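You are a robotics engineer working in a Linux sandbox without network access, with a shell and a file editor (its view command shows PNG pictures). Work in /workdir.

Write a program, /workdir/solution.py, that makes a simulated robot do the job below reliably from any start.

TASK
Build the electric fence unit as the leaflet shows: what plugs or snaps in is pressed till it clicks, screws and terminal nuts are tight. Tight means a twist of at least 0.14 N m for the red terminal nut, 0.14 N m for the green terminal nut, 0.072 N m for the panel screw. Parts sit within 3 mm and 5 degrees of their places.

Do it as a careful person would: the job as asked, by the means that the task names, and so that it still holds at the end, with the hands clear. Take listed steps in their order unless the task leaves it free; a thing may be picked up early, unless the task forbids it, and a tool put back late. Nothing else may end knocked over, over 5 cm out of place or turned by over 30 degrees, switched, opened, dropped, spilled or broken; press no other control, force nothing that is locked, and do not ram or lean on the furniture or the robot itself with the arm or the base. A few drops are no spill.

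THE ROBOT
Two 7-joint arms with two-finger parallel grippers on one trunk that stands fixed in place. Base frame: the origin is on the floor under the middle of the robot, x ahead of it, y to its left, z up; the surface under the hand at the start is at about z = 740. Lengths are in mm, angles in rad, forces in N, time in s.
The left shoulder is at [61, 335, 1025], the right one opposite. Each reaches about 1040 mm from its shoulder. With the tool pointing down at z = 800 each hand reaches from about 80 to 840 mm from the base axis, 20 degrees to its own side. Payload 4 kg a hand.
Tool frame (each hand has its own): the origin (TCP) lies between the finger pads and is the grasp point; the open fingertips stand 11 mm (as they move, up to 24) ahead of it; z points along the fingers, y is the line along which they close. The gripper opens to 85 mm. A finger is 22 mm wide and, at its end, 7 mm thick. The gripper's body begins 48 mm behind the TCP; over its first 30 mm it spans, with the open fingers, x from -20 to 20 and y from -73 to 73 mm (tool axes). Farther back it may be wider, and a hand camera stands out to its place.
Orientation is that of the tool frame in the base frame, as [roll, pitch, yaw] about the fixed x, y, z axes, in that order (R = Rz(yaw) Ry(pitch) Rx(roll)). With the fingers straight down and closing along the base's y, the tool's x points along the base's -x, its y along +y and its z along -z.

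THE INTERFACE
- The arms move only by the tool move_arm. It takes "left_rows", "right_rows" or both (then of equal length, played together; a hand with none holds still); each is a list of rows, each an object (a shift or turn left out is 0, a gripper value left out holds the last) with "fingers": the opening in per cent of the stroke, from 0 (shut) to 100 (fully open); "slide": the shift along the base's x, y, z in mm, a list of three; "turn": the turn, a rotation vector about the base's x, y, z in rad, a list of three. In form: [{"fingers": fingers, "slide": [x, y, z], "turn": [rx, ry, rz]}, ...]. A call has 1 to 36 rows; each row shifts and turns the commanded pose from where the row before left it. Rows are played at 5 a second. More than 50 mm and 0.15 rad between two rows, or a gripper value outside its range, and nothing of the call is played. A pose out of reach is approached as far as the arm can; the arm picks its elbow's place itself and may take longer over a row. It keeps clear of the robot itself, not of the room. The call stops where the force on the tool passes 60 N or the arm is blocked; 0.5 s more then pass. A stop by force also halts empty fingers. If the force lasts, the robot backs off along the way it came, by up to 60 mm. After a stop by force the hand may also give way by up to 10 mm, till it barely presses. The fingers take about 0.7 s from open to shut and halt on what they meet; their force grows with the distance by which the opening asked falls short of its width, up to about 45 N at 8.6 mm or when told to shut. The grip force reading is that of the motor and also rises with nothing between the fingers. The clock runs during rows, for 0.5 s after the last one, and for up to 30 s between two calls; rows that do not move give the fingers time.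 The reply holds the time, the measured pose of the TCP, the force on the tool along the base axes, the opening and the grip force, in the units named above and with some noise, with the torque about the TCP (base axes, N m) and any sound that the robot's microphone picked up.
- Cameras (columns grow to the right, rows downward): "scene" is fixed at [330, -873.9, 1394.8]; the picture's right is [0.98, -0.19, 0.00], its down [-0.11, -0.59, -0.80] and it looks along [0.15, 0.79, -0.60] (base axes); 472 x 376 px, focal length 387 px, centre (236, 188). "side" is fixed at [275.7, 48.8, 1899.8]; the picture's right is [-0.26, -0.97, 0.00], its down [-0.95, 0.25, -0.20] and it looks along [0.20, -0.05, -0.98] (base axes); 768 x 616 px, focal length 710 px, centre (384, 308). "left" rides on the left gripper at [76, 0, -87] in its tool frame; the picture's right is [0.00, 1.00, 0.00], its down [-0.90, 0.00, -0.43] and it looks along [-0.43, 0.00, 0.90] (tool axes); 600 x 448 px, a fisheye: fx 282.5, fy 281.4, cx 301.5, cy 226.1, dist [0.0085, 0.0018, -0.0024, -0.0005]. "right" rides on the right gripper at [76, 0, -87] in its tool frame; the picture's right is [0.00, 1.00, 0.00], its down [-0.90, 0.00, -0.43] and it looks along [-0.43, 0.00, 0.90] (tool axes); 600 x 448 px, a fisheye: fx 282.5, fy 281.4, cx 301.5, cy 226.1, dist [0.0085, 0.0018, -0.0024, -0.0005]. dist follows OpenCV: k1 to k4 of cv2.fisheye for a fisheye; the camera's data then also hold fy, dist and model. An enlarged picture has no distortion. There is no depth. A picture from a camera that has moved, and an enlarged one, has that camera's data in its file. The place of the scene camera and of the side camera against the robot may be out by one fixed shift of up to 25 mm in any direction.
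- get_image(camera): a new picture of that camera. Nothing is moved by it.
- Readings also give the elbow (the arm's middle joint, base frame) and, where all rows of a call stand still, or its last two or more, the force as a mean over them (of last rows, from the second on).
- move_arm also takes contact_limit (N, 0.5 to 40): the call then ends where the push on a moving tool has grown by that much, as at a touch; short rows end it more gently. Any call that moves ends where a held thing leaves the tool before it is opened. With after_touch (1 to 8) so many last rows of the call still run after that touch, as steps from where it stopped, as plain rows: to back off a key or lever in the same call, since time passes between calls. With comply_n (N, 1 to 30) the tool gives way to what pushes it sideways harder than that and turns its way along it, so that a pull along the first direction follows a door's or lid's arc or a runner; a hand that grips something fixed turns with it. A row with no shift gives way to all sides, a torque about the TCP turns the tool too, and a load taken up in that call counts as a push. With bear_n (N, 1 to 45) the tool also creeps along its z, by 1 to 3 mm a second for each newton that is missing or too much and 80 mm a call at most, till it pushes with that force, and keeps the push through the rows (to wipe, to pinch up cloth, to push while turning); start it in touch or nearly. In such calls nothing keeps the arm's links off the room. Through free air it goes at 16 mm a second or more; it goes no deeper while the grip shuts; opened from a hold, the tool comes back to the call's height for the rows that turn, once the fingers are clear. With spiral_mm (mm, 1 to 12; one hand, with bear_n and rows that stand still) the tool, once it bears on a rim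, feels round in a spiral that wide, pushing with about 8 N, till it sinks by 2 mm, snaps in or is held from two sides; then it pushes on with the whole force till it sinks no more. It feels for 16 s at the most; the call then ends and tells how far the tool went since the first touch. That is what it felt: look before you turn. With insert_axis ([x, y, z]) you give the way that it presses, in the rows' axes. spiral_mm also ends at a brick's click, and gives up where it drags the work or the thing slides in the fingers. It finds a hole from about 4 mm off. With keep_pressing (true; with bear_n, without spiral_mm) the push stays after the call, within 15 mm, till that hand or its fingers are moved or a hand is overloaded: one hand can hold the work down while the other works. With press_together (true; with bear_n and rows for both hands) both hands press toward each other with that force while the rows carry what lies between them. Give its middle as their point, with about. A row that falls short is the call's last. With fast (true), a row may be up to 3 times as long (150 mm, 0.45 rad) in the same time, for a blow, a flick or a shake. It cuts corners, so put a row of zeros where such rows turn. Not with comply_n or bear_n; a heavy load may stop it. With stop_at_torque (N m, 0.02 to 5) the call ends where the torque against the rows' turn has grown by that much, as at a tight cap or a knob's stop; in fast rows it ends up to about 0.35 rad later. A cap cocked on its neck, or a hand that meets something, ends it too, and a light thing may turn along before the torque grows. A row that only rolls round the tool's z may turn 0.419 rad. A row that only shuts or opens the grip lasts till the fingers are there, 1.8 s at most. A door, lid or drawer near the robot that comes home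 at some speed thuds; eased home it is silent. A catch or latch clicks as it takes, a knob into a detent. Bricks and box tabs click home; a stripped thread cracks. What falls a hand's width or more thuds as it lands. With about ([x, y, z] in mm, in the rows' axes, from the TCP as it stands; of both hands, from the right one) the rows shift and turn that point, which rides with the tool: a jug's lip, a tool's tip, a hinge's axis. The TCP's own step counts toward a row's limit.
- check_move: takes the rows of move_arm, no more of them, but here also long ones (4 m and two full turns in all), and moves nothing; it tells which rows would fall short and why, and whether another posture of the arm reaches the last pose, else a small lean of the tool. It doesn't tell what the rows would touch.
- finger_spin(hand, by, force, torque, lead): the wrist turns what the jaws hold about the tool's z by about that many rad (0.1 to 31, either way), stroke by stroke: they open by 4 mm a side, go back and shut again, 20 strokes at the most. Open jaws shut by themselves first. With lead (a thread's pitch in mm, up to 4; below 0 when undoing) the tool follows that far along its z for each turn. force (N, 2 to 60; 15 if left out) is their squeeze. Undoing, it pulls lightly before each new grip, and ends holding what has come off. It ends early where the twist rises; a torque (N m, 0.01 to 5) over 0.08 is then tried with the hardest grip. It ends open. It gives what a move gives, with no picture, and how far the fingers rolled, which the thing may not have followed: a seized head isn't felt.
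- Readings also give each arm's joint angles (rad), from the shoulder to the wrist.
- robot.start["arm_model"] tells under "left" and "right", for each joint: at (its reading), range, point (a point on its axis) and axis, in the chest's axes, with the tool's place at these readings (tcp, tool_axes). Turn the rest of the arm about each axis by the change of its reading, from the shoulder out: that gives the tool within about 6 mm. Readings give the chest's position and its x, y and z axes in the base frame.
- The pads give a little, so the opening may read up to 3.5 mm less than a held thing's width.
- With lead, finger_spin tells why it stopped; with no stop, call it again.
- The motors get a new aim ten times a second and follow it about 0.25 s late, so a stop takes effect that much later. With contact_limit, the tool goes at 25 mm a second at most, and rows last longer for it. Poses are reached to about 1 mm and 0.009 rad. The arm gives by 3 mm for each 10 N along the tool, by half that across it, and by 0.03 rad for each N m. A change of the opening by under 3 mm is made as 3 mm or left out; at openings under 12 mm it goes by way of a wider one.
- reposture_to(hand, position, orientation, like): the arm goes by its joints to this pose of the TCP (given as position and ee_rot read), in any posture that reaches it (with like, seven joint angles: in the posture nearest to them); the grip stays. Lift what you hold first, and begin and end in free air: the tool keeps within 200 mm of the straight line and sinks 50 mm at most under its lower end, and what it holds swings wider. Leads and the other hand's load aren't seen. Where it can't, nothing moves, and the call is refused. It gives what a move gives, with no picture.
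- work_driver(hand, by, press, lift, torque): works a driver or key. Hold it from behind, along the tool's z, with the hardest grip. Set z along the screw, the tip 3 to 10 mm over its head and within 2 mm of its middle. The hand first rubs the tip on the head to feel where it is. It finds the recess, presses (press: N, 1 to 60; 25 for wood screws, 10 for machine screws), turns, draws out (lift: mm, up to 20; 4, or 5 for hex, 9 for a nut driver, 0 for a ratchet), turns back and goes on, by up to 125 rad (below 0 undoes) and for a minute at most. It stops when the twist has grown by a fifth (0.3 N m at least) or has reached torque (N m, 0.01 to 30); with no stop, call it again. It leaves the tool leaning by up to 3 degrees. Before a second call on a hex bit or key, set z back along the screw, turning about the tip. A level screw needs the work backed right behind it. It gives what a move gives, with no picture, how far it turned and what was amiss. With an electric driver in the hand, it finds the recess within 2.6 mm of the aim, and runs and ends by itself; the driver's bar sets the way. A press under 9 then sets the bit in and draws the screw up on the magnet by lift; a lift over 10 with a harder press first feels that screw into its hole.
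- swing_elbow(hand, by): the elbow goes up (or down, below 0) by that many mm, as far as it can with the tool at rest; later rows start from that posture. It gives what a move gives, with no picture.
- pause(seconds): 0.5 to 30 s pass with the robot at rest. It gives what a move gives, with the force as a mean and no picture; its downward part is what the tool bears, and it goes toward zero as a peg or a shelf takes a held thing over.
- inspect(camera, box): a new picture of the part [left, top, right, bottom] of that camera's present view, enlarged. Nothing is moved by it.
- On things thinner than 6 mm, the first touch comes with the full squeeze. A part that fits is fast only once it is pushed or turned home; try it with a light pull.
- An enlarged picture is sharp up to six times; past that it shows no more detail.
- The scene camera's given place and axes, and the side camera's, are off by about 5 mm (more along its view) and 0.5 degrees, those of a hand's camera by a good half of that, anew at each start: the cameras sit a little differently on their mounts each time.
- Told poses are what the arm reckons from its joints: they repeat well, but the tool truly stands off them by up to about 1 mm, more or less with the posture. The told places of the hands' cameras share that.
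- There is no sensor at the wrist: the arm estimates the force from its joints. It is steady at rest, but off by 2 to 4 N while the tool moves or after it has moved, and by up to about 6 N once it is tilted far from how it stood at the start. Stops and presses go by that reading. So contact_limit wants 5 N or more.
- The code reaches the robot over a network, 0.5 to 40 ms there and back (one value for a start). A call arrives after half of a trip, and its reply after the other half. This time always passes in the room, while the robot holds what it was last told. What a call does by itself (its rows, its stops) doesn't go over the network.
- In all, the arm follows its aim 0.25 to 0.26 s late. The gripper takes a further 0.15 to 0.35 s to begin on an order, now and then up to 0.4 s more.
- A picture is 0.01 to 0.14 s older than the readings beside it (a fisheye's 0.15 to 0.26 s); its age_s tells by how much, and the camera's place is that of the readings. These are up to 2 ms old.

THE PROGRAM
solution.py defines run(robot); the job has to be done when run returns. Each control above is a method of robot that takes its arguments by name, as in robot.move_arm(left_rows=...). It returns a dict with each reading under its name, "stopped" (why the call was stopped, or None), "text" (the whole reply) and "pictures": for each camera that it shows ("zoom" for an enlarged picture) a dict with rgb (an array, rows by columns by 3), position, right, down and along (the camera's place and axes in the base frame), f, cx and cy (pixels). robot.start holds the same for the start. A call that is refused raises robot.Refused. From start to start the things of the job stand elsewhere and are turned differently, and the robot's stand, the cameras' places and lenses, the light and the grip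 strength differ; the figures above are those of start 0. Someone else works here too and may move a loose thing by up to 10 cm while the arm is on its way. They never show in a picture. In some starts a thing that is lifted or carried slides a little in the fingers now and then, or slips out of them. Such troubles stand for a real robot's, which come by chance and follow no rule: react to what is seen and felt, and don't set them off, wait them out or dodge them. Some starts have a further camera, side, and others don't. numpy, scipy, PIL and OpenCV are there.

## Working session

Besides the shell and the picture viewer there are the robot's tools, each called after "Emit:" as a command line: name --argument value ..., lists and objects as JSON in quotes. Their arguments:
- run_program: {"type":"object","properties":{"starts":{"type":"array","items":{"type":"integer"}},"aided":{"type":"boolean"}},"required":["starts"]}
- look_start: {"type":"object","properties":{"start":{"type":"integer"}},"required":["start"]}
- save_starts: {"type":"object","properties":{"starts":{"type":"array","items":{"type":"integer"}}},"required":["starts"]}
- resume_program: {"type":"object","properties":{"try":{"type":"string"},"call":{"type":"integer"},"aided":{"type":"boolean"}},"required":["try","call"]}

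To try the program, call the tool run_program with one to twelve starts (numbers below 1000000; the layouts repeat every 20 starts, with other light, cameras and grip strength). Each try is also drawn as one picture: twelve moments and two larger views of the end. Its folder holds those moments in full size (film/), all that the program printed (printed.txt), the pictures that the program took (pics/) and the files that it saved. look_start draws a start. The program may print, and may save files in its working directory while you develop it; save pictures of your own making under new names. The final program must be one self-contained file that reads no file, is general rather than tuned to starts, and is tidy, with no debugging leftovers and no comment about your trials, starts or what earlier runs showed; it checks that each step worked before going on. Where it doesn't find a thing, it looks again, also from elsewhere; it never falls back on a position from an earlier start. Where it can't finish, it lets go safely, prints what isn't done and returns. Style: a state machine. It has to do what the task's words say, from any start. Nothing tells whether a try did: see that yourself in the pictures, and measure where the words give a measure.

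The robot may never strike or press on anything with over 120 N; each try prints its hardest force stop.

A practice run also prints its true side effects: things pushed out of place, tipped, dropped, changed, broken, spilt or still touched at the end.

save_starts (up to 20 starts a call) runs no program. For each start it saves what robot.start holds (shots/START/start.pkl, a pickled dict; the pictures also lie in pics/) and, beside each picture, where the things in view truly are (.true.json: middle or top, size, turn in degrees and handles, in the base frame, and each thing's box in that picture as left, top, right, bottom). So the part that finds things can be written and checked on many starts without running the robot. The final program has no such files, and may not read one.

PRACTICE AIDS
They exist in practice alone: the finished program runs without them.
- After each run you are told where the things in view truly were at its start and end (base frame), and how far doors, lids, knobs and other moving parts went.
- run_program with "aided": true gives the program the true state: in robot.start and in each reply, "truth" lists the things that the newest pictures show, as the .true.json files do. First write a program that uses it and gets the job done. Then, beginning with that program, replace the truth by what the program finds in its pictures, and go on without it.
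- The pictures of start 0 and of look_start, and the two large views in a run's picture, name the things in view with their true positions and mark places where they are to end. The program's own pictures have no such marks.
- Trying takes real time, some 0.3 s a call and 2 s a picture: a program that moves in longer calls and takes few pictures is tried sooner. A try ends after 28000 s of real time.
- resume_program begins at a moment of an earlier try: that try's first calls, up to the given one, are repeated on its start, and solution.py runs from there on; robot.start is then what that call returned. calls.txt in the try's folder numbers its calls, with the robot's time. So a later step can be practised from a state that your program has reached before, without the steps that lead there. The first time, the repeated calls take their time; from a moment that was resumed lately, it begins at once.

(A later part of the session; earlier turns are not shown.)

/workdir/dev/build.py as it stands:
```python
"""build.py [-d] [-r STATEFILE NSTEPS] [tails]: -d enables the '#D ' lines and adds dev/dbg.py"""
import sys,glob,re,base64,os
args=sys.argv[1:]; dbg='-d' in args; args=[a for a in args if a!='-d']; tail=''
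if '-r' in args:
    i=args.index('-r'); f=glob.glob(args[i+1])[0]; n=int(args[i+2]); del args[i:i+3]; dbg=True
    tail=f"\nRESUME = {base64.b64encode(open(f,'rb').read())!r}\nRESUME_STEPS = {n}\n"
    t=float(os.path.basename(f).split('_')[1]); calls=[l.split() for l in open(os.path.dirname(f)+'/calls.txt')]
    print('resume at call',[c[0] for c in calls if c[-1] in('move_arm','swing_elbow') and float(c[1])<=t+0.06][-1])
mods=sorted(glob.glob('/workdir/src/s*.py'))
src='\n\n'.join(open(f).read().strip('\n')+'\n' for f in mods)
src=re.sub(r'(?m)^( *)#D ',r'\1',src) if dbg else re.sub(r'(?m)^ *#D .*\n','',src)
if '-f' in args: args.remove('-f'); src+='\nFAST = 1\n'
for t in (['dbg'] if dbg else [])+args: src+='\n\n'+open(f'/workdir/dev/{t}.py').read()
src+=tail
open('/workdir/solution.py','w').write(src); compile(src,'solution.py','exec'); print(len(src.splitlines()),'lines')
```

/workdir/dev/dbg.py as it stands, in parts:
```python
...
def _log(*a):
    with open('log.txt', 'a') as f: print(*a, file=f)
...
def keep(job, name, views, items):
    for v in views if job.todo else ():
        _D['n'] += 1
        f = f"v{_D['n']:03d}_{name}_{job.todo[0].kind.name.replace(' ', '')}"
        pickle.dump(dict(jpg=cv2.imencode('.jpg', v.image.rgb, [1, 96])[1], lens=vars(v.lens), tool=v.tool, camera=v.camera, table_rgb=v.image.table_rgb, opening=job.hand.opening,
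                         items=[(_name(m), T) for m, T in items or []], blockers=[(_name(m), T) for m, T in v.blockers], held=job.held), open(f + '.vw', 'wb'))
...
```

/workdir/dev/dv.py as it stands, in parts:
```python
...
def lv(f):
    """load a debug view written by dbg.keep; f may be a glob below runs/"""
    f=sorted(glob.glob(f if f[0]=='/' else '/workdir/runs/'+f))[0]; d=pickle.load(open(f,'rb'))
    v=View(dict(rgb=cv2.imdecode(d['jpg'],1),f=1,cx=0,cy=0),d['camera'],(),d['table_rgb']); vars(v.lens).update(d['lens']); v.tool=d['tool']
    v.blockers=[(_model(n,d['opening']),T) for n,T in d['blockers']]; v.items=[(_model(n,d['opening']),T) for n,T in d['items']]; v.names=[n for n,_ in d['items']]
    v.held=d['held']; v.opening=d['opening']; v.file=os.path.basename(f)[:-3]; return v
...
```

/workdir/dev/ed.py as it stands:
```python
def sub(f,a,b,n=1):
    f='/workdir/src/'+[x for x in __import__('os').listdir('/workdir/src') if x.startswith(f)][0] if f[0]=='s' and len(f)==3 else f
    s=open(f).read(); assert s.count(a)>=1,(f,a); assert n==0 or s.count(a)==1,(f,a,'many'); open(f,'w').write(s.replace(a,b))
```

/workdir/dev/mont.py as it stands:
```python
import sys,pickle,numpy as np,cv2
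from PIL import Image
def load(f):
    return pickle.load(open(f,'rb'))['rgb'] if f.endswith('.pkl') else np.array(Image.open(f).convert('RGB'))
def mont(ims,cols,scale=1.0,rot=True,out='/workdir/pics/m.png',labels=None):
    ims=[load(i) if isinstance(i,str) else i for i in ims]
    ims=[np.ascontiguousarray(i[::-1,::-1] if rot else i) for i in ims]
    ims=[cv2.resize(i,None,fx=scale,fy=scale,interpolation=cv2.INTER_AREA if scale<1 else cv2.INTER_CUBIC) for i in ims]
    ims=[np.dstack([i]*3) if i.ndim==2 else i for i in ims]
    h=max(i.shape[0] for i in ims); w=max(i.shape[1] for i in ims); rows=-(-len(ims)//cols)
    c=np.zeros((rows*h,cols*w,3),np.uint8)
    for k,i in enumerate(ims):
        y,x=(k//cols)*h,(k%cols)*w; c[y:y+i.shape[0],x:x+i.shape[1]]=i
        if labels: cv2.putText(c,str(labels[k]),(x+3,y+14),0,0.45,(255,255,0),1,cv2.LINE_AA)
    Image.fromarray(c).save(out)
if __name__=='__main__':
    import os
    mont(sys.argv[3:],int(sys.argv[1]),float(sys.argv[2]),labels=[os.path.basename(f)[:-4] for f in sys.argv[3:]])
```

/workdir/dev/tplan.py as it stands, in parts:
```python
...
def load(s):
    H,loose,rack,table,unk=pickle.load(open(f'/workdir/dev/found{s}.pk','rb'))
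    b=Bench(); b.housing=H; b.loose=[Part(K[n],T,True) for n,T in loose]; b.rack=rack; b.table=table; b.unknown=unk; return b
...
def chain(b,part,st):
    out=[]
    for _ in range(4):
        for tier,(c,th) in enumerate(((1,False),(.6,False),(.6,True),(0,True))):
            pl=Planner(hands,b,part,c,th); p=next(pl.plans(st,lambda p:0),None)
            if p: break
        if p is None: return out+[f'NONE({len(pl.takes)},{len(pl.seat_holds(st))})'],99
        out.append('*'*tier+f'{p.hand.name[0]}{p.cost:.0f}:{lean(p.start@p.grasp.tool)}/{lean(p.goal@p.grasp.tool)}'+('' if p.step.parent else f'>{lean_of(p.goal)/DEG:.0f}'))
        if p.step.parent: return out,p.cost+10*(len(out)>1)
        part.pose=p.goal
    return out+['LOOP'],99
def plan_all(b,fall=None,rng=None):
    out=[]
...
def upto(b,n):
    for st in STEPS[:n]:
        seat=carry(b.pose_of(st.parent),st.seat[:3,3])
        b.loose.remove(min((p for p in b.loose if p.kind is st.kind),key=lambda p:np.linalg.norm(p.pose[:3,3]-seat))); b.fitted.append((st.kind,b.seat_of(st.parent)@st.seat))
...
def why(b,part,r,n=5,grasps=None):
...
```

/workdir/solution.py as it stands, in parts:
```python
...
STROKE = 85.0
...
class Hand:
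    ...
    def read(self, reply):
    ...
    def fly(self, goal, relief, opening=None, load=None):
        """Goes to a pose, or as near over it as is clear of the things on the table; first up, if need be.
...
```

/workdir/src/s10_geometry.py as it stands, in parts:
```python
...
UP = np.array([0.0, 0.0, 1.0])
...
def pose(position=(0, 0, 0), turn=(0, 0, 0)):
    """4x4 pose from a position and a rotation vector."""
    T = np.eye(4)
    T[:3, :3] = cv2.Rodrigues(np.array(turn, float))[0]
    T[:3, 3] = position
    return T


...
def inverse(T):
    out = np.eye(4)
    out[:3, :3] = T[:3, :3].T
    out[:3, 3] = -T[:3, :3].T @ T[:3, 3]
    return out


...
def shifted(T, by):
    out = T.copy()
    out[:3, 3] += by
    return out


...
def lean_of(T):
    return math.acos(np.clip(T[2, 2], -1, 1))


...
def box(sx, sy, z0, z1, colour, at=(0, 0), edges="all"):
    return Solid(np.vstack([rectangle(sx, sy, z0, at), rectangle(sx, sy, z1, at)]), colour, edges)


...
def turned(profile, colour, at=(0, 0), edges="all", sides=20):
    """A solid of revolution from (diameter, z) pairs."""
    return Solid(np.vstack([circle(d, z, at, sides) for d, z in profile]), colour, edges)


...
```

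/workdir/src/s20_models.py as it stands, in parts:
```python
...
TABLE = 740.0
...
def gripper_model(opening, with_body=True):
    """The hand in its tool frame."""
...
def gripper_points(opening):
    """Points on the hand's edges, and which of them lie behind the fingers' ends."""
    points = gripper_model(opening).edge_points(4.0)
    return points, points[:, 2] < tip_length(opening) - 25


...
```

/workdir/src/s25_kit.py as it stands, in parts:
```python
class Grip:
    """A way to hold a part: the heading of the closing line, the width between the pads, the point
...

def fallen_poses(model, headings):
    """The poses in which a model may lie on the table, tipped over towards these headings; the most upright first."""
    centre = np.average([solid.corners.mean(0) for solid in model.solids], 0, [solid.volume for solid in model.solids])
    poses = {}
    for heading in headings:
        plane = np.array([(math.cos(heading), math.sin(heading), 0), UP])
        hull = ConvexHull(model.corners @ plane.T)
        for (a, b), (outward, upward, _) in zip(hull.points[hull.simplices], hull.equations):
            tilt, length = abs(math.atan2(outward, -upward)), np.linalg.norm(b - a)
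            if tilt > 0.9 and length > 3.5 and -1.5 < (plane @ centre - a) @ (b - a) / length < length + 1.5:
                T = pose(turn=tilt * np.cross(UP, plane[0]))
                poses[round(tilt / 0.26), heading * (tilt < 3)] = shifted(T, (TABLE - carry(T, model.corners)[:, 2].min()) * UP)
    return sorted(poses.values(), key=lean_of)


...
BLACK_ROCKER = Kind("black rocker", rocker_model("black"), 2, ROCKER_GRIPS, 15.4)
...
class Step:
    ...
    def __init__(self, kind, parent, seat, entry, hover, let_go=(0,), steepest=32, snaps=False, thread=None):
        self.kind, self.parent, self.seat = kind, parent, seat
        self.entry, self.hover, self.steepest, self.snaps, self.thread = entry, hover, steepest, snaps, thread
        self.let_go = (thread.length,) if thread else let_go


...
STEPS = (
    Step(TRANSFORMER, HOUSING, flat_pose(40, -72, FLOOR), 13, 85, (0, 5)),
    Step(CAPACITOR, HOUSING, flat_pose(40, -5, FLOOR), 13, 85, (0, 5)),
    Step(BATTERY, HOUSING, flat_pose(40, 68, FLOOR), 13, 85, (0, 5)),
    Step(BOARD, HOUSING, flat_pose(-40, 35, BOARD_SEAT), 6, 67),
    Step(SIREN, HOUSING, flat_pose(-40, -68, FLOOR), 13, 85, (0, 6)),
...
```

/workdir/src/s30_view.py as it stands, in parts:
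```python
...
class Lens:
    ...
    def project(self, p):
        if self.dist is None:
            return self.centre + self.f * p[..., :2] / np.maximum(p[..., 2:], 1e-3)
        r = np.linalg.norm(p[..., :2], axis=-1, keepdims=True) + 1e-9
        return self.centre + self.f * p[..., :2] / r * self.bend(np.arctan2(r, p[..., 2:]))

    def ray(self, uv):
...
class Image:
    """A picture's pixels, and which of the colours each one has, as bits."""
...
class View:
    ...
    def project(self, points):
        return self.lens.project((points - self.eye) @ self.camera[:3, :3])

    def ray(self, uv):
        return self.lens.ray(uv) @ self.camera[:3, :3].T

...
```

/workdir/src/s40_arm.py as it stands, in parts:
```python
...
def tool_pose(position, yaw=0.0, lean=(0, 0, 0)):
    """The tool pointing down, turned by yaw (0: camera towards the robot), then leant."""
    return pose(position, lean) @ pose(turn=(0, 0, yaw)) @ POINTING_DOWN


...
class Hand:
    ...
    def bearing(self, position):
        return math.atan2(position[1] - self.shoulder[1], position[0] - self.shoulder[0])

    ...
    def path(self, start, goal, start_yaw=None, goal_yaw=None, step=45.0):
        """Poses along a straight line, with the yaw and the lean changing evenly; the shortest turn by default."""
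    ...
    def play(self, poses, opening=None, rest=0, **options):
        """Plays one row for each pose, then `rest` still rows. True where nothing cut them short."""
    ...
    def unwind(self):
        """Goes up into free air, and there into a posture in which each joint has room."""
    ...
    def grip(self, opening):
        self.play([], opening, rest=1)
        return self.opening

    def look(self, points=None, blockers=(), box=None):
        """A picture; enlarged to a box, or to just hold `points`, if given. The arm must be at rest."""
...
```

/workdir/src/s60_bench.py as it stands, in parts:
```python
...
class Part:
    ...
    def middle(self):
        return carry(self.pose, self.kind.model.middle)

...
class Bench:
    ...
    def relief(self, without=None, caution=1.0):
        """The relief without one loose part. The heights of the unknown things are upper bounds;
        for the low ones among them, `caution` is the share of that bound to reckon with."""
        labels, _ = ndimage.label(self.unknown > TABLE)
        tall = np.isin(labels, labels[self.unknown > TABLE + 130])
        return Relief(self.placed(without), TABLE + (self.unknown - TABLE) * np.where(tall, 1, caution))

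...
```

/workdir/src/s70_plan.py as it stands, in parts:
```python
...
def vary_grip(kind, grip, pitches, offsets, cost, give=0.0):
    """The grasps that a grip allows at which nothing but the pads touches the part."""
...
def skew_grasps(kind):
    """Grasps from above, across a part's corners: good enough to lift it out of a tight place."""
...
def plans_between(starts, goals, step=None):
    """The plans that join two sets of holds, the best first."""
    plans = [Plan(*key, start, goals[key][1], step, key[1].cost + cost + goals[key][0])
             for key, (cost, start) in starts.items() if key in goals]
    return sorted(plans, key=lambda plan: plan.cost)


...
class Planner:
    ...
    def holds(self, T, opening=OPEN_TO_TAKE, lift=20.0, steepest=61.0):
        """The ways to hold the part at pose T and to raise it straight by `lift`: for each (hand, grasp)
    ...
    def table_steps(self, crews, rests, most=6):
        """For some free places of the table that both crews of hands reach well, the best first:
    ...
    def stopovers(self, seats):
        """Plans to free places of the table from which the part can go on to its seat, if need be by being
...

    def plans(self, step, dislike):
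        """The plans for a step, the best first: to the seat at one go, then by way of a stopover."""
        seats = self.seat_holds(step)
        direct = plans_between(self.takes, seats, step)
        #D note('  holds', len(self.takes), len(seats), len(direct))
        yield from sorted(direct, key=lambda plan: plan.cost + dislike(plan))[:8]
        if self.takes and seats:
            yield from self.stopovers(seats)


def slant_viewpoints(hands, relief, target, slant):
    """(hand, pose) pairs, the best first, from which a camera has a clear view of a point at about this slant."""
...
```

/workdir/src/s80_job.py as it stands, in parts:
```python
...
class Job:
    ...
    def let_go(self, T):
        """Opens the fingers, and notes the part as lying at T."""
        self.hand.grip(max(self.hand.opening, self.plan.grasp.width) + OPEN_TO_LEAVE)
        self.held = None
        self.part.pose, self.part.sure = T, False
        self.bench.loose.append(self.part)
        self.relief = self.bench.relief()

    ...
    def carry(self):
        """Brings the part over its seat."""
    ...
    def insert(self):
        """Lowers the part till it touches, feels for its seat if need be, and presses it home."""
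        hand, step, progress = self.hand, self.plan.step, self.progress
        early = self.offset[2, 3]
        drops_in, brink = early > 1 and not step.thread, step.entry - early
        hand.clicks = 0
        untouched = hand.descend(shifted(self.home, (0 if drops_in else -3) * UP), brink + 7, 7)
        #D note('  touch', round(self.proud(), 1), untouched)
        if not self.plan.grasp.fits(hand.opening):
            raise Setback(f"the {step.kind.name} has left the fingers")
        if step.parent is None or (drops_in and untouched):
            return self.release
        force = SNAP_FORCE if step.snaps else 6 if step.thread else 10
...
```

View /workdir/pics/m.png

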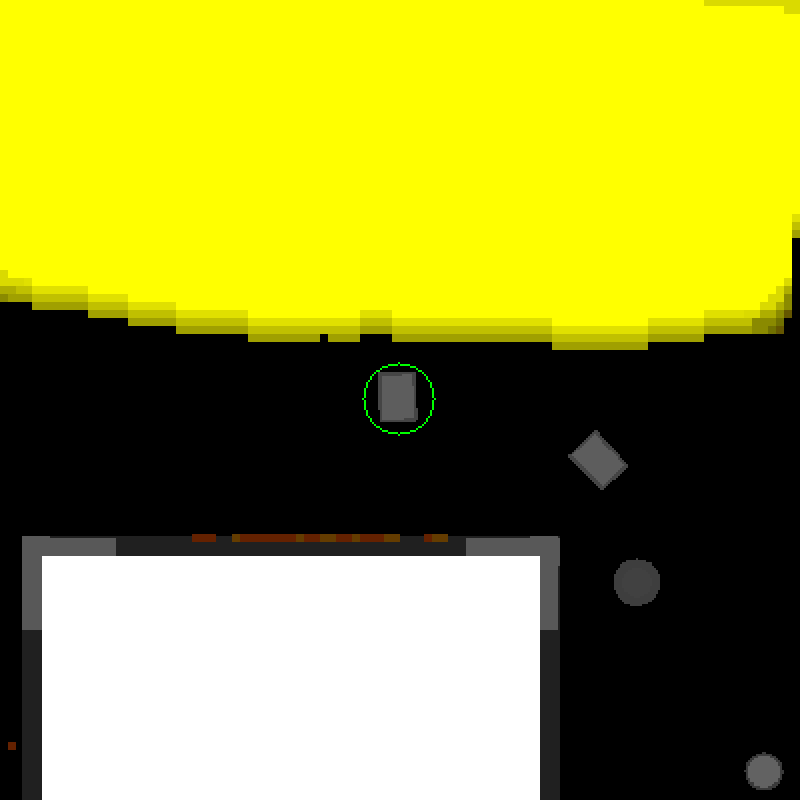

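```bash
cd /workdir && python3 - <<'E'
import sys; sys.path.insert(0,'dev')
from ed import sub
sub('s20','box(40, 76, -70, -48, "black"), box(76, 84, -150, -62, "black")','box(40, 76, -78, -48, "black"), box(76, 84, -150, -78, "black")')
E
cd dev && python3 - <<'E'
from tplan import *
b=load(46); upto(b,12)
part=min((p for p in b.loose if p.kind is BLACK_ROCKER),key=lambda p:np.linalg.norm(p.middle[:2]-(859,-3)))
r=b.relief(part,0.6)
why(b,part,r,8,skew_grasps(part.kind))
E
cat > gripview.py <<'E'
def run(robot):
    job = Job(robot); r, l = job.right, job.left
    l.fly(tool_pose((330, 600, TABLE + 300), l.bearing((330, 600)) + math.pi), job.relief, STROKE)
    r.fly(tool_pose((480, -260, 1080), math.pi), job.relief, 30)
    _log('r', r.pose)
    l.fly(tool_pose((480, 140, 1130), math.pi / 2, (-1.1, 0, 0)), job.relief, STROKE)
    for k, (yaw, lean) in enumerate(((math.pi, (0, 0, 0)), (math.pi / 2, (0, 0, 0)), (math.pi * .75, (0, 0, 0)), (math.pi / 2, (0.7, 0, 0)))):
        try:
            r.fly(tool_pose((480, -200, 1060), yaw, lean), job.relief, 30)
        except Setback as e:
            _log('setback', e)
        l.play([], rest=2)
        v = l.look(carry(r.pose, list(itertools.product((-110, 110), (-110, 110), (-170, 30)))))
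        keep(job, 'grip', [v], None); pickle.dump(r.pose, open(f'rp{k}.pk', 'wb'))
    for h in (r, l):
        _log('unwind'); h.unwind()
    l.fly(tool_pose((330, 600, TABLE + 300), l.bearing((330, 600)) + math.pi), job.relief, STROKE)
E
cd .. && python3 dev/build.py -d gripview
```

```text
    w23.2 lean[  7.85 -26.87   0.  ] yaw-164 ['r'] hit2.8 tool[-57. -30. -81.] at[-98.53   2.46  83.21]
    w23.2 lean[ -6.64 -27.19   0.  ] yaw166 ['l'] hit2.8 tool[-57. -30. -81.] at[-84.1   51.41  83.2 ]
    w27.0 lean[-13.46 -24.55   0.  ] yaw151 ['l'] hit3.0 tool[-57.  -6. -81.] at[-79.36  50.32  82.98]
    w23.2 lean[  7.85 -26.87   0.  ] yaw-164 ['r'] hit3.7 tool[-57. -30. -81.] at[-98.08   2.6   82.33]
    w23.2 lean[ -6.64 -27.19   0.  ] yaw166 ['l'] hit3.7 tool[-57. -30. -81.] at[-83.64  51.29  82.32]
    w27.0 lean[-13.46 -24.55   0.  ] yaw151 ['l'] hit3.9 tool[-57.  -6. -81.] at[-78.94  50.09  82.1 ]
    w23.2 lean[  7.85 -26.87   0.  ] yaw-164 ['r'] hit5.6 tool[-57. -30. -81.] at[-103.61    0.98   80.39]
    w23.2 lean[ -6.64 -27.19   0.  ] yaw166 ['l'] hit5.6 tool[-57. -30. -81.] at[-89.25  52.66  80.38]
2182 lines
```

Emit:
run_program --starts '[58]'

```text
start 58: the program ran to its end; ended at 44 s after 22 calls; force stops 0; side effects: none; picture: runs/027_start58/film.png
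truly, at the start (base frame, mm): battery pack middle [501.0, 323.0, 767.0], turned -92.0 degrees; pulse capacitor middle [709.0, -107.0, 764.0], turned -50.0 degrees; pulse transformer middle [646.0, -187.0, 766.0], turned 22.0 degrees; round siren middle [793.0, -331.0, 758.0], turned -20.0 degrees; control board middle [454.0, 524.0, 756.0], turned -35.0 degrees; fence unit panel middle [635.0, 479.0, 766.0], turned -92.0 degrees; plug-in relay middle [596.0, 285.0, 754.0], turned 14.0 degrees; red fuse middle [415.0, -125.0, 759.0], turned -90.0 degrees; yellow fuse middle [415.0, -165.0, 759.0], turned -90.0 degrees; rocker switch middle [507.0, -102.0, 752.0], turned 157.0 degrees; rocker switch middle [558.0, -290.0, 752.0], turned -66.0 degrees; rocker switch middle [372.0, -99.0, 752.0], turned -37.0 degrees; rocker switch middle [662.0, -264.0, 752.0], turned 153.0 degrees; voltage display middle [582.0, -163.0, 750.0], turned 97.0 degrees; pulse lamp middle [469.0, -290.0, 752.0], turned -56.0 degrees; rate knob middle [719.0, -33.0, 748.0], turned -42.0 degrees
truly, at the end (base frame, mm): battery pack middle [501.0, 323.0, 767.0], turned -92.0 degrees; pulse capacitor middle [709.0, -107.0, 764.0], turned -50.0 degrees; pulse transformer middle [646.0, -187.0, 766.0], turned 22.0 degrees; round siren middle [793.0, -331.0, 758.0], turned -20.0 degrees; control board middle [454.0, 524.0, 756.0], turned -35.0 degrees; fence unit panel middle [635.0, 479.0, 766.0], turned -92.0 degrees; plug-in relay middle [596.0, 285.0, 754.0], turned 14.0 degrees; red fuse middle [415.0, -125.0, 759.0], turned -90.0 degrees; yellow fuse middle [415.0, -165.0, 759.0], turned -90.0 degrees; panel screw middle [741.0, -222.0, 748.0], turned 7.0 degrees; panel screw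 middle [474.0, 37.0, 748.0], turned -123.0 degrees; rocker switch middle [507.0, -102.0, 752.0], turned 157.0 degrees; rocker switch middle [558.0, -290.0, 752.0], turned -66.0 degrees; rocker switch middle [372.0, -99.0, 752.0], turned -37.0 degrees; rocker switch middle [662.0, -264.0, 752.0], turned 153.0 degrees; voltage display middle [582.0, -163.0, 750.0], turned 97.0 degrees
```

```bash
cd /workdir && cut -c1-330 runs/027_start58/log.txt; cd dev && python3 - <<'E'
from dv import *
import PIL.Image
ims=[]
for k,f in enumerate(sorted(glob.glob('/workdir/runs/027_start58/v*grip*'))):
    v=lv(f); v.blockers=[]; T=pickle.load(open(f'/workdir/runs/027_start58/rp{k}.pk','rb'))
    im=(255*(v.rgb/255.)**0.55).astype(np.uint8).copy()
    for s in gripper_model(30).solids[8:]:
        for e in s.edges:
            a,b=v.project(carry(T,[e[:3],e[3:6]])); cv2.line(im,tuple(a.astype(int)),tuple(b.astype(int)),(255,0,255),1)
    print(im.shape); ims.append(cv2.resize(im,(640,640)))
PIL.Image.fromarray(np.vstack([np.hstack(ims[:2]),np.hstack(ims[2:])])).save('/workdir/pics/m.png')
E
```

```text
      ~0.0 r [ 429.7 -163.6 1092.5] F [0. 0. 0.] w 85.1 tw 2.7 q [-0.1  0.3 -0.8  1.4  0.2  1.5  2.5] 
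      ~0.0 l [ 400.9  226.  1095.7] F [0. 0. 0.] w 85.1 tw -2.8 q [-0.7  0.5 -1.6  1.6  0.5  1.6  2.2] 
      ~6.9 l [ 331.7  599.4 1040.1] F [ 1.5  0.  -1.5] w 85.1 tw 0.0 q [-1.3  0.2 -0.6  1.6  0.2  1.3 -0.1] 
      ~12.6 r [ 479.9 -259.2 1080.8] F [-1.1  1.6  1.1] w 30.4 tw -0.2 q [ 0.1  0.3 -0.1  1.4  0.   1.5 -0.2] 
r [[   1.      0.01   -0.01  479.9 ]
 [   0.     -1.     -0.   -259.2 ]
 [  -0.01    0.     -1.   1080.8 ]
 [   0.      0.      0.      1.  ]]
      ~17.2 l [ 479.2  140.7 1130.6] F [ 1.1  0.8 -1.7] w 85.1 tw -1.8 q [-1.   0.8 -1.4  1.7 -0.3  1.   1.5] 
      ~18.5 r [ 480.3 -200.4 1059.5] F [-0.7 -1.   0. ] w 30.4 tw -0.3 q [ 0.2  0.3 -0.2  1.4  0.1  1.4 -0.3] 
      ~19.4 l [ 479.1  140.7 1130.6] F [ 1.4  0.8 -0.8] w 85.1 tw -1.8 q [-1.   0.8 -1.4  1.7 -0.3  1.   1.5] 
      ~22.8 r [ 480.3 -200.7 1059.6] F [-0.3  0.7  0.4] w 30.4 tw -1.9 q [ 0.4  0.3  0.1  1.4 -0.   1.4 -1.8] 
      ~23.7 l [ 479.1  140.6 1130.6] F [ 1.4  0.7 -0.9] w 85.1 tw -1.8 q [-1.   0.8 -1.4  1.7 -0.3  1.   1.5] 
      ~25.9 r [ 479.7 -200.  1060.5] F [-0.4  0.6 -1. ] w 30.4 tw -1.1 q [ 0.3  0.3 -0.   1.4  0.   1.4 -1.1] 
      ~26.9 l [ 479.1  140.6 1130.6] F [ 1.5  0.9 -0.9] w 85.1 tw -1.8 q [-1.   0.8 -1.4  1.7 -0.3  1.   1.5] 
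      ~29.4 r [ 479.9 -200.2 1059.5] F [ 0.   1.5 -2. ] w 30.4 tw -1.4 q [-0.1  0.3  0.1  1.7 -0.7  1.4 -1.2] 
      ~30.4 l [ 479.1  140.6 1130.6] F [ 1.8  0.7 -0.5] w 85.1 tw -1.8 q [-1.   0.8 -1.4  1.7 -0.3  1.   1.5] 
unwind
      ~31.4 r [ 479.6 -199.8 1090.3] F [-0.9  1.2 -0.5] w 30.4 tw -1.4 q [-0.1  0.3  0.1  1.6 -0.7  1.4 -1.2] 
      ~35.6 r [ 480.  -335.6 1089.4] F [-0.5  0.   0.1] w 30.4 tw 0.0 q [-0.   0.3 -0.   1.4  0.   1.5  0. ] 
unwind
      ~36.4 l [ 479.4  141.  1140.8] F [ 2.5  0.9 -1.8] w 85.1 tw -1.8 q [-1.   0.8 -1.4  1.6 -0.3  1.   1.4] 
      ~41.2 l [ 479.8  334.7 1089.6] F [ 2.  -0.4 -1.4] w 85.1 tw -0.0 q [-0.   0.3 -0.   1.4  0.   1.5  0. ] 
      ~43.5 l [ 329.6  599.9 1040.2] F [ 0.8  0.4 -1.5] w 85.1 tw -0.0 q [-0.5  0.2  0.4  1.7 -0.1  1.3  0.1] 
(600, 600, 3)
(600, 600, 3)
(600, 600, 3)
(600, 600, 3)
```

View /workdir/pics/m.png

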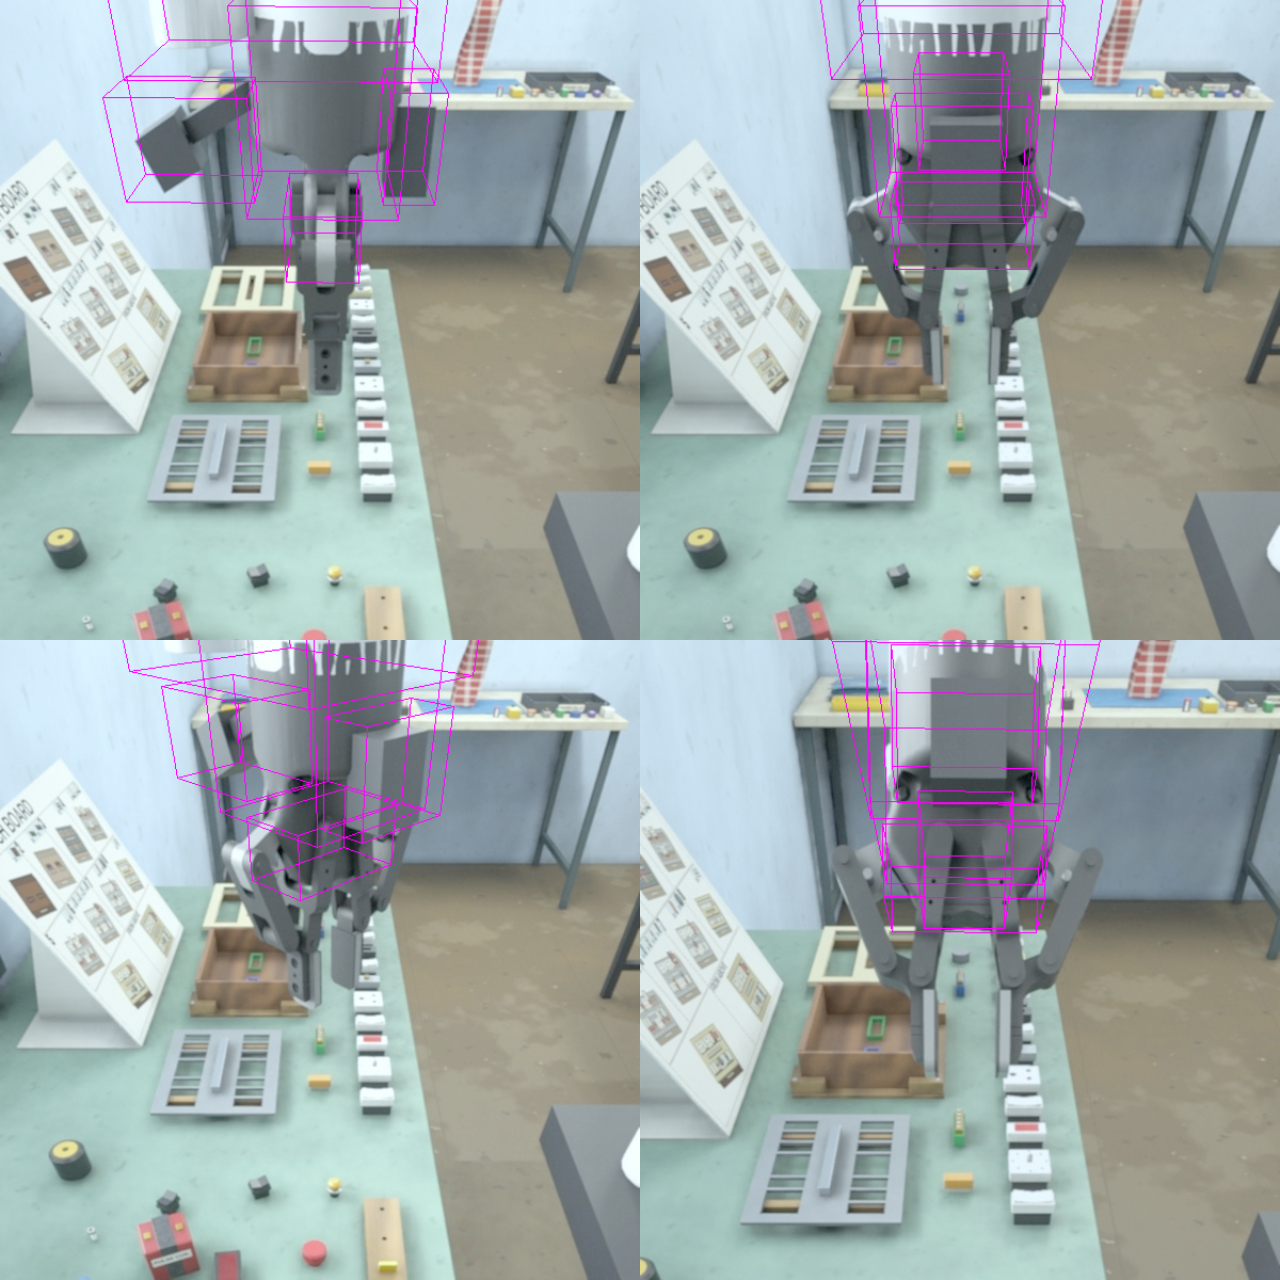

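```bash
cd /workdir/dev && python3 - <<'E'
from dv import *
V=[]
for k,f in enumerate(sorted(glob.glob('/workdir/runs/027_start58/v*grip*'))):
    V.append((lv(f),pickle.load(open(f'/workdir/runs/027_start58/rp{k}.pk','rb'))))
def hit(k,uv,axis,val):
    v,T=V[k]; uv=(np.array(uv,float)-(640*(k%2),640*(k//2))+.5)*600/640-.5
    e=carry(inverse(T),v.eye); d=v.ray(uv)@T[:3,:3]; return (e+d*(val-e[axis])/d[axis]).round(1)
for uv in [(931,124),(1001,124)]: print('v2',hit(1,uv,0,-53))
for uv in [(931,677),(1004,677),(931,777),(1005,777)]: print('v4',hit(3,uv,0,-53))
for y in (15,-15):
  print(y,[hit(0,uv,1,y) for uv in [(398,107),(436,107),(385,196),(427,196)]])
  print(' cam',[hit(0,uv,1,y) for uv in [(137,142),(165,191),(200,170),(186,107),(248,83),(250,108)]])
print([hit(0,uv,1,0) for uv in [(250,108),(262,152),(297,158),(303,172),(400,100),(392,150),(355,160)]])
print('v3',[hit(2,uv,0,-53) for uv in [(380,740),(431,731),(366,836),(417,816)]])
E
```

```text
v2 [ -53.   -13.6 -116.5]
v2 [ -53.    16.9 -116.5]
v4 [ -53.   -14.1 -115. ]
v4 [ -53.    15.8 -115.3]
v4 [-53.  -14.3 -79.5]
v4 [-53.   16.8 -79.8]
15 [array([ -38.6,   15. , -110.9]), array([ -58.2,   15. , -111. ]), array([-35.1,  15. , -73.2]), array([-58.9,  15. , -73.4])]
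 cam [array([ 99.6,  15. , -96.1]), array([ 89.2,  15. , -74.8]), array([ 67.9,  15. , -84.4]), array([  70.8,   15. , -110.3]), array([  37.9,   15. , -119.5]), array([  37.8,   15. , -110.1])]
-15 [array([ -35.8,  -15. , -115.8]), array([ -53.9,  -15. , -115.9]), array([-32.6, -15. , -81. ]), array([-54.6, -15. , -81.1])]
 cam [array([  92. ,  -15. , -102.2]), array([ 82.4, -15. , -82.5]), array([ 62.7, -15. , -91.3]), array([  65.4,  -15. , -115.2]), array([  34.9,  -15. , -123.8]), array([  34.9,  -15. , -115.1])]
[array([  36.3,    0. , -112.6]), array([ 31.8,   0. , -95.5]), array([ 13.7,   0. , -93.1]), array([ 10.7,   0. , -87.3]), array([ -37.9,    0. , -115.9]), array([-35.8,   0. , -96.7]), array([-16.8,   0. , -92.5])]
v3 [array([ -53. ,  -16.6, -116.5]), array([ -53. ,   19.8, -115. ]), array([-53. , -23. , -81.8]), array([-53. ,  15.8, -82.6])]
```

```bash
cd /workdir && python3 - <<'E'
import sys; sys.path.insert(0,'dev')
from ed import sub
sub('s20','box(40, 76, -78, -48, "black"), box(76, 84, -150, -78, "black"), box(26, 60, -123, -81, "black", (-44, 0)),',
 'box(40, 76, -92, -48, "black"), turned([(80, -150), (80, -92)], "black", sides=8), box(19, 32, -118, -80.5, "black", (-45, 0)),')
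E
cd dev && python3 - <<'E'
from tplan import *
print(len(gripper_points(30)[0]))
for s in (46,26):
  b=load(s); upto(b,12)
  part=min((p for p in b.loose if p.kind is BLACK_ROCKER),key=lambda p:np.linalg.norm(p.middle[:2]-(859,-3)))
  r=b.relief(part,0.6)
  why(b,part,r,6,skew_grasps(part.kind)); print(chain(b,part,STEPS[13]))
E
```

```text
1902
    w23.2 lean[  7.85 -26.87   0.  ] yaw-164 ['r'] hit2.1 tool[-54.5 -16.  -80.5] at[-92.25 -10.29  83.94]
    w23.2 lean[ -6.64 -27.19   0.  ] yaw166 ['l'] hit2.1 tool[-54.5 -16.  -80.5] at[-85.04  37.23  83.93]
    w27.0 lean[-13.46 -24.55   0.  ] yaw151 ['l'] hit2.3 tool[-54.5   0.  -80.5] at[-80.1   43.88  83.71]
    w23.2 lean[  7.85 -26.87   0.  ] yaw-164 ['r'] hit2.9 tool[-54.5 -16.  -80.5] at[-91.8  -10.16  83.06]
    w23.2 lean[ -6.64 -27.19   0.  ] yaw166 ['l'] hit2.9 tool[-54.5 -16.  -80.5] at[-84.59  37.11  83.05]
    w27.0 lean[-13.46 -24.55   0.  ] yaw151 ['l'] hit3.2 tool[-54.5   0.  -80.5] at[-79.68  43.66  82.83]
(['NONE(0,98)'], 99)
    w23.2 lean[  7.88 -26.87   0.  ] yaw-164 ['r'] hit2.4 tool[-54.5 -16.  -80.5] at[-92.26 -10.4   83.67]
    w23.2 lean[  7.88 -26.87   0.  ] yaw-164 ['r'] hit3.3 tool[-54.5 -16.  -80.5] at[-91.81 -10.27  82.79]
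    w23.2 lean[  7.88 -26.87   0.  ] yaw-164 ['r'] hit5.2 tool[-54.5 -16.  -80.5] at[-97.35 -11.89  80.85]
    w27.0 lean[ 14.57 -23.92   0.  ] yaw-149 ['r'] hit5.5 tool[-54.5 -16.  -80.5] at[-90.85 -36.62  80.64]
    w23.2 lean[  7.88 -26.87   0.  ] yaw-164 ['r'] hit6.1 tool[-54.5 -16.  -80.5] at[-96.9  -11.76  79.97]
    w27.0 lean[ 14.57 -23.92   0.  ] yaw-149 ['r'] hit6.3 tool[-54.5 -16.  -80.5] at[-90.45 -36.37  79.75]
(['NONE(0,98)'], 99)
```

```bash
cd /workdir && python3 - <<'E'
import sys; sys.path.insert(0,'dev')
from ed import sub
sub('s70','''            skewed = Grip(heading, width, grip.point[2], grip.depths[:2])
            grasps += vary_grip(kind, skewed, range(-52, 53, 4), (0, 6, -6), 3,''','''            skewed = Grip(heading, width, grip.point[2], (grip.depths[0], 0.5, -1))
            grasps += vary_grip(kind, skewed, range(-45, 46, 3), (0, 8, -8), 3,''')
E
cd dev && time python3 - <<'E'
from tplan import *
for s in (46,26):
  b=load(s); upto(b,12)
  part=min((p for p in b.loose if p.kind is BLACK_ROCKER),key=lambda p:np.linalg.norm(p.middle[:2]-(859,-3)))
  r=b.relief(part,0.6)
  why(b,part,r,4,skew_grasps(part.kind)); print(chain(b,part,STEPS[13]))
E
```

```text
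    w23.2 lean[  7.57 -25.91   0.  ] yaw-164 ['r'] hit-2.7 tool[-54.5 -16.  -80.5] at[-90.47  -9.77  88.66]
    w23.2 lean[  7.57 -25.91   0.  ] yaw-164 ['r'] hit-1.3 tool[-54.5 -16.  -80.5] at[-89.82  -9.57  87.33]
    w23.2 lean[  6.72 -23.03   0.  ] yaw-164 ['r'] hit-0.7 tool[-54.5 -16.  -80.5] at[-100.69  -12.75   86.75]
    w23.2 lean[  7.57 -25.91   0.  ] yaw-164 ['r'] hit0.5 tool[-54.5 -16.  -80.5] at[-88.94  -9.32  85.55]
(['**r13:27/27>0', 'r3:6/6'], 13.00216464730566)
    w23.2 lean[  7.6  -25.91   0.  ] yaw-164 ['r'] hit-2.3 tool[-54.5 -16.  -80.5] at[-90.48  -9.88  88.39]
    w23.2 lean[  7.6  -25.91   0.  ] yaw-164 ['r'] hit-1.0 tool[-54.5 -16.  -80.5] at[-89.83  -9.68  87.05]
    w23.2 lean[  6.75 -23.04   0.  ] yaw-164 ['r'] hit-0.4 tool[-54.5 -16.  -80.5] at[-100.7   -12.88   86.47]
    w27.0 lean[ 12.48 -20.5    0.  ] yaw-149 ['r'] hit-0.1 tool[-54.5 -16.  -80.5] at[-93.85 -38.45  86.25]
(['**r14:27/27>0', 'r3:6/6'], 12.753970523729073)
real	0m8.508s
user	0m13.321s
sys	0m0.100s
```

```bash
cd /workdir/dev && (timeout 570 python3 tplan.py relay,"red fuse",screw,lamp,"red rocker",knob,display,"red nut" 20 > /tmp/a.txt 2>&1 & timeout 570 python3 tplan.py transformer,capacitor,battery,siren,relay,"red fuse" 46 >/tmp/b.txt 2>&1; wait; cat /tmp/a.txt /tmp/b.txt)
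```

```text
20 [590. -50.]    relay tilt 90 r14:35/55>0 l0:0/0 [4s]
   relay tilt 90 l13:50/40>0 l0:0/0 [2s]
   relay tilt 180 r14:45/45>90 l14:50/40>0 l0:0/0 [6s]
   red fuse tilt 70 NONE(119,64) [31s]
   red fuse tilt 90 NONE(92,64) [30s]
   red fuse tilt 90 NONE(10,64) [30s]
   red fuse tilt 180 NONE(32,64) [32s]
   screw tilt 79 r5:9/9>79 l14:44/35>0 l0:0/0 [7s]
   screw tilt 180 NONE(5,74) [49s]
   screw tilt 79 r5:11/11>79 r14:44/35>0 r0:0/0 [6s]
   screw tilt 180 NONE(5,71) [45s]
   red rocker tilt 79 r3:11/11>79 r10:39/40>0 r1:0/0 [7s]
   red rocker tilt 79 r3:11/11>79 r9:39/40>0 l0:0/0 [5s]
   red rocker tilt 180 NONE(70,116) [51s]
   knob tilt 91 r13:51/40>0 r0:0/0 [3s]
   knob tilt 180 l16:55/34>91 l13:51/40>0 l1:0/0 [7s]
   lamp tilt 75 r9:35/40>0 l1:0/0 [4s]
   lamp tilt 100 r20:55/45>0 l1:0/0 [4s]
   lamp tilt 135 r11:10/50>75 r9:45/30>0 l1:0/0 [7s]
   lamp tilt 180 r12:35/45>100 l18:60/40>0 l1:0/0 [8s]
Traceback (most recent call last):
  File "/workdir/dev/tplan.py", line 43, in <module>
    b=load(s); print(s,b.housing[:2,3].round(),end=' '); plan_all(b,fall and [n for n in K if any(f in n for f in fall)],np.random.default_rng(s))
                                                         ~~~~~~~~^^^^^^^^^^^^^^^^^^^^^^^^^^^^^^^^^^^^^^^^^^^^^^^^^^^^^^^^^^^^^^^^^^^^^^^^^^^^^^^^^
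  File "/workdir/dev/tplan.py", line 33, in plan_all
    t=time.time(); T=flat_pose(0,0,0,rng.uniform(0,6.28))@rest; part.pose=shifted(T,(*spots[rng.integers(len(spots))],0)-carry(T,st.kind.model.middle)*(1,1,0))
                                                                                            ~~~~~~~~~~~~^^^^^^^^^^^^
  File "numpy/random/_generator.pyx", line 677, in numpy.random._generator.Generator.integers
  File "numpy/random/_bounded_integers.pyx", line 1334, in numpy.random._bounded_integers._rand_int64
ValueError: high <= 0
46 [691.  50.]    transformer tilt 90 r2:0/0>90 r20:60/30 [5s]
   transformer tilt 90 l21:60/30 [0s]
   transformer tilt 180 r14:45/45>90 r13:50/40>0 r5:12/12 [4s]
   capacitor tilt 90 r10:35/35>90 r13:50/40>0 l8:20/20 [6s]
   capacitor tilt 90 r10:35/35>90 r22:60/30 [2s]
   capacitor tilt 168 r11:43/35>90 r13:50/40>0 l8:20/20 [4s]
   capacitor tilt 180 r14:45/45>90 r22:60/30 [2s]
   battery tilt 90 l13:45/45>0 l2:6/6 [5s]
   battery tilt 90 l14:35/55>0 l2:6/6 [3s]
   battery tilt 170 l12:35/45>90 l13:50/40>0 l2:6/6 [5s]
   battery tilt 180 l14:55/35>90 l19:60/30 [2s]
   siren tilt 90 r12:50/40>0 r5:6/6 [6s]
   siren tilt 135 r7:10/35>90 l19:60/30 [5s]
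   siren tilt 180 l13:45/45>90 l19:60/30 [5s]
   relay tilt 90 r10:35/35>90 r14:45/45>0 l1:0/0 [4s]
   relay tilt 90 l13:50/40>0 l1:0/0 [2s]
   relay tilt 180 r16:45/45>90 l13:50/40>0 l1:0/0 [4s]
   red fuse tilt 70 NONE(172,52) [31s]
   red fuse tilt 90 NONE(115,52) [31s]
   red fuse tilt 90 NONE(8,52) [31s]
   red fuse tilt 180 NONE(24,52) [32s]
```

```bash
cd /workdir && python3 - <<'E'
import sys; sys.path.insert(0,'dev')
from ed import sub
sub('s25','''def fallen_poses(model, headings):''','''def tipped(model, heading, tilt):
    """The pose of a model that touches the table, tipped towards a heading."""
    T = pose(turn=tilt * np.array([-math.sin(heading), math.cos(heading), 0]))
    return shifted(T, (TABLE - carry(T, model.corners)[:, 2].min()) * UP)


def fallen_poses(model, headings):''')
sub('s25','''                T = pose(turn=tilt * np.cross(UP, plane[0]))
                poses[round(tilt / 0.26), heading * (tilt < 3)] = shifted(T, (TABLE - carry(T, model.corners)[:, 2].min()) * UP)
''','''                poses[round(tilt / 0.26), heading * (tilt < 3)] = tipped(model, heading, tilt)
''')
sub('s25','self.let_go = (thread.length,) if thread else let_go','self.let_go = (thread.length, thread.length + 3) if thread else let_go')
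sub('s80','drops_in, brink = early > 1 and not step.thread, step.entry - early','drops_in, brink = early > step.let_go[0] + 1, step.entry - early')
sub('s70','''    def plans(self, step, dislike):''','''    def tumbles(self):
        """Plans that set an upturned part down askew, so that it falls on its side."""
        rests = [tipped(self.kind.model, heading, 2.05) for heading in self.kind.headings]
        for steps in self.table_steps([{hand for hand, _ in self.takes}], rests, 2):
            plans = [plan for step in steps for plan in plans_between(self.takes, self.holds(step.seat), step)]
            yield from sorted(plans, key=lambda plan: plan.cost)[:4]

    def plans(self, step, dislike):''')
sub('s70','''            yield from self.stopovers(seats)
''','''            yield from self.stopovers(seats)
            if lean_of(self.part.pose) > 2.5:
                yield from self.tumbles()
''')
sub('dev/tplan.py','''        part.pose=p.goal
''','''        part.pose=p.goal
        if 1.95<lean_of(p.goal)<2.1: return out+['tumble'],50
''')
sub('dev/tplan.py','''<100]''','''<160]''')
E
cd dev; (timeout 570 python3 tplan.py screw,"red rocker" 20 > /tmp/a.txt 2>&1 & timeout 570 python3 tplan.py screw,display,"red nut" 46 >/tmp/b.txt 2>&1; wait; cat /tmp/a.txt /tmp/b.txt); python3 -m pyflakes --version
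```

```text
20 [590. -50.]    screw tilt 79 r26:9/70 [3s]
   screw tilt 180 NONE(5,142) [67s]
   screw tilt 79 r5:11/11>79 r21:9/70 [7s]
   screw tilt 180 NONE(5,139) [81s]
   red rocker tilt 79 r3:11/11>79 r10:39/40>0 r1:0/0 [6s]
   red rocker tilt 79 r3:11/11>79 r9:39/40>0 l0:0/0 [5s]
   red rocker tilt 180 r9:35/28>117 tumble [14s]

46 [691.  50.]    screw tilt 79 r22:9/70 [2s]
   screw tilt 180 NONE(5,127) [62s]
   screw tilt 79 r7:9/9>79 r22:9/70 [6s]
   screw tilt 180 NONE(0,135) [11s]
   display tilt 75 r12:20/55>0 l2:6/6 [5s]
   display tilt 75 NONE(0,40) [1s]
   display tilt 180 l20:55/50>75 l9:35/40>0 l2:6/6 [6s]
   red nut tilt 67 r8:37/30 [1s]
   red nut tilt 90 r2:0/0>90 r14:60/30 [4s]
   red nut tilt 180 l15:55/35>90 l14:60/30 [5s]
python3.13: No module named pyflakes
```

```bash
cd /workdir && python3 - <<'E'
import sys; sys.path.insert(0,'dev')
from ed import sub
sub('s70','rests = [tipped(self.kind.model, heading, 2.05) for','rests = [shifted(tipped(self.kind.model, heading, 2.05), 8 * UP) for')
sub('s25','steepest=82','steepest=48')
E
cd dev; timeout 500 python3 tplan.py screw 20; cd ..; python3 dev/build.py -d; python3 - <<'E'
import ast,builtins
src=open('/workdir/solution.py').read(); t=ast.parse(src)
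defined=set(dir(builtins))
for n in ast.walk(t):
    if isinstance(n,(ast.FunctionDef,ast.ClassDef)): defined.add(n.name)
    if isinstance(n,ast.Name) and isinstance(n.ctx,ast.Store): defined.add(n.id)
    if isinstance(n,ast.arg): defined.add(n.arg)
    if isinstance(n,ast.alias): defined.add(n.asname or n.name)
    if isinstance(n,ast.ExceptHandler) and n.name: defined.add(n.name)
print({n.id for n in ast.walk(t) if isinstance(n,ast.Name)}-defined)
E
```

```text
20 [590. -50.]    screw tilt 79 l9:9/9>79 l14:44/35>0 l0:0/0 [8s]
   screw tilt 180 NONE(5,98) [54s]
   screw tilt 79 r5:11/11>79 r14:44/35>0 r0:0/0 [7s]
   screw tilt 180 NONE(5,95) [55s]

2177 lines
{'RESUME_STEPS'}
```

```bash
cd /workdir && sed -i 's/heading, 2.05), 8/heading, 2.15), 8/' src/s70_plan.py && sed -i 's/<2.1: return/<2.2: return/' dev/tplan.py && python3 dev/build.py -d && cd dev && timeout 500 python3 tplan.py screw 20
```

```text
2177 lines
20 [590. -50.]    screw tilt 79 l9:9/9>79 l14:44/35>0 l0:0/0 [8s]
   screw tilt 180 r12:0/57>123 tumble [13s]
   screw tilt 79 r5:11/11>79 r14:44/35>0 r0:0/0 [7s]
   screw tilt 180 r12:0/57>123 tumble [13s]
```

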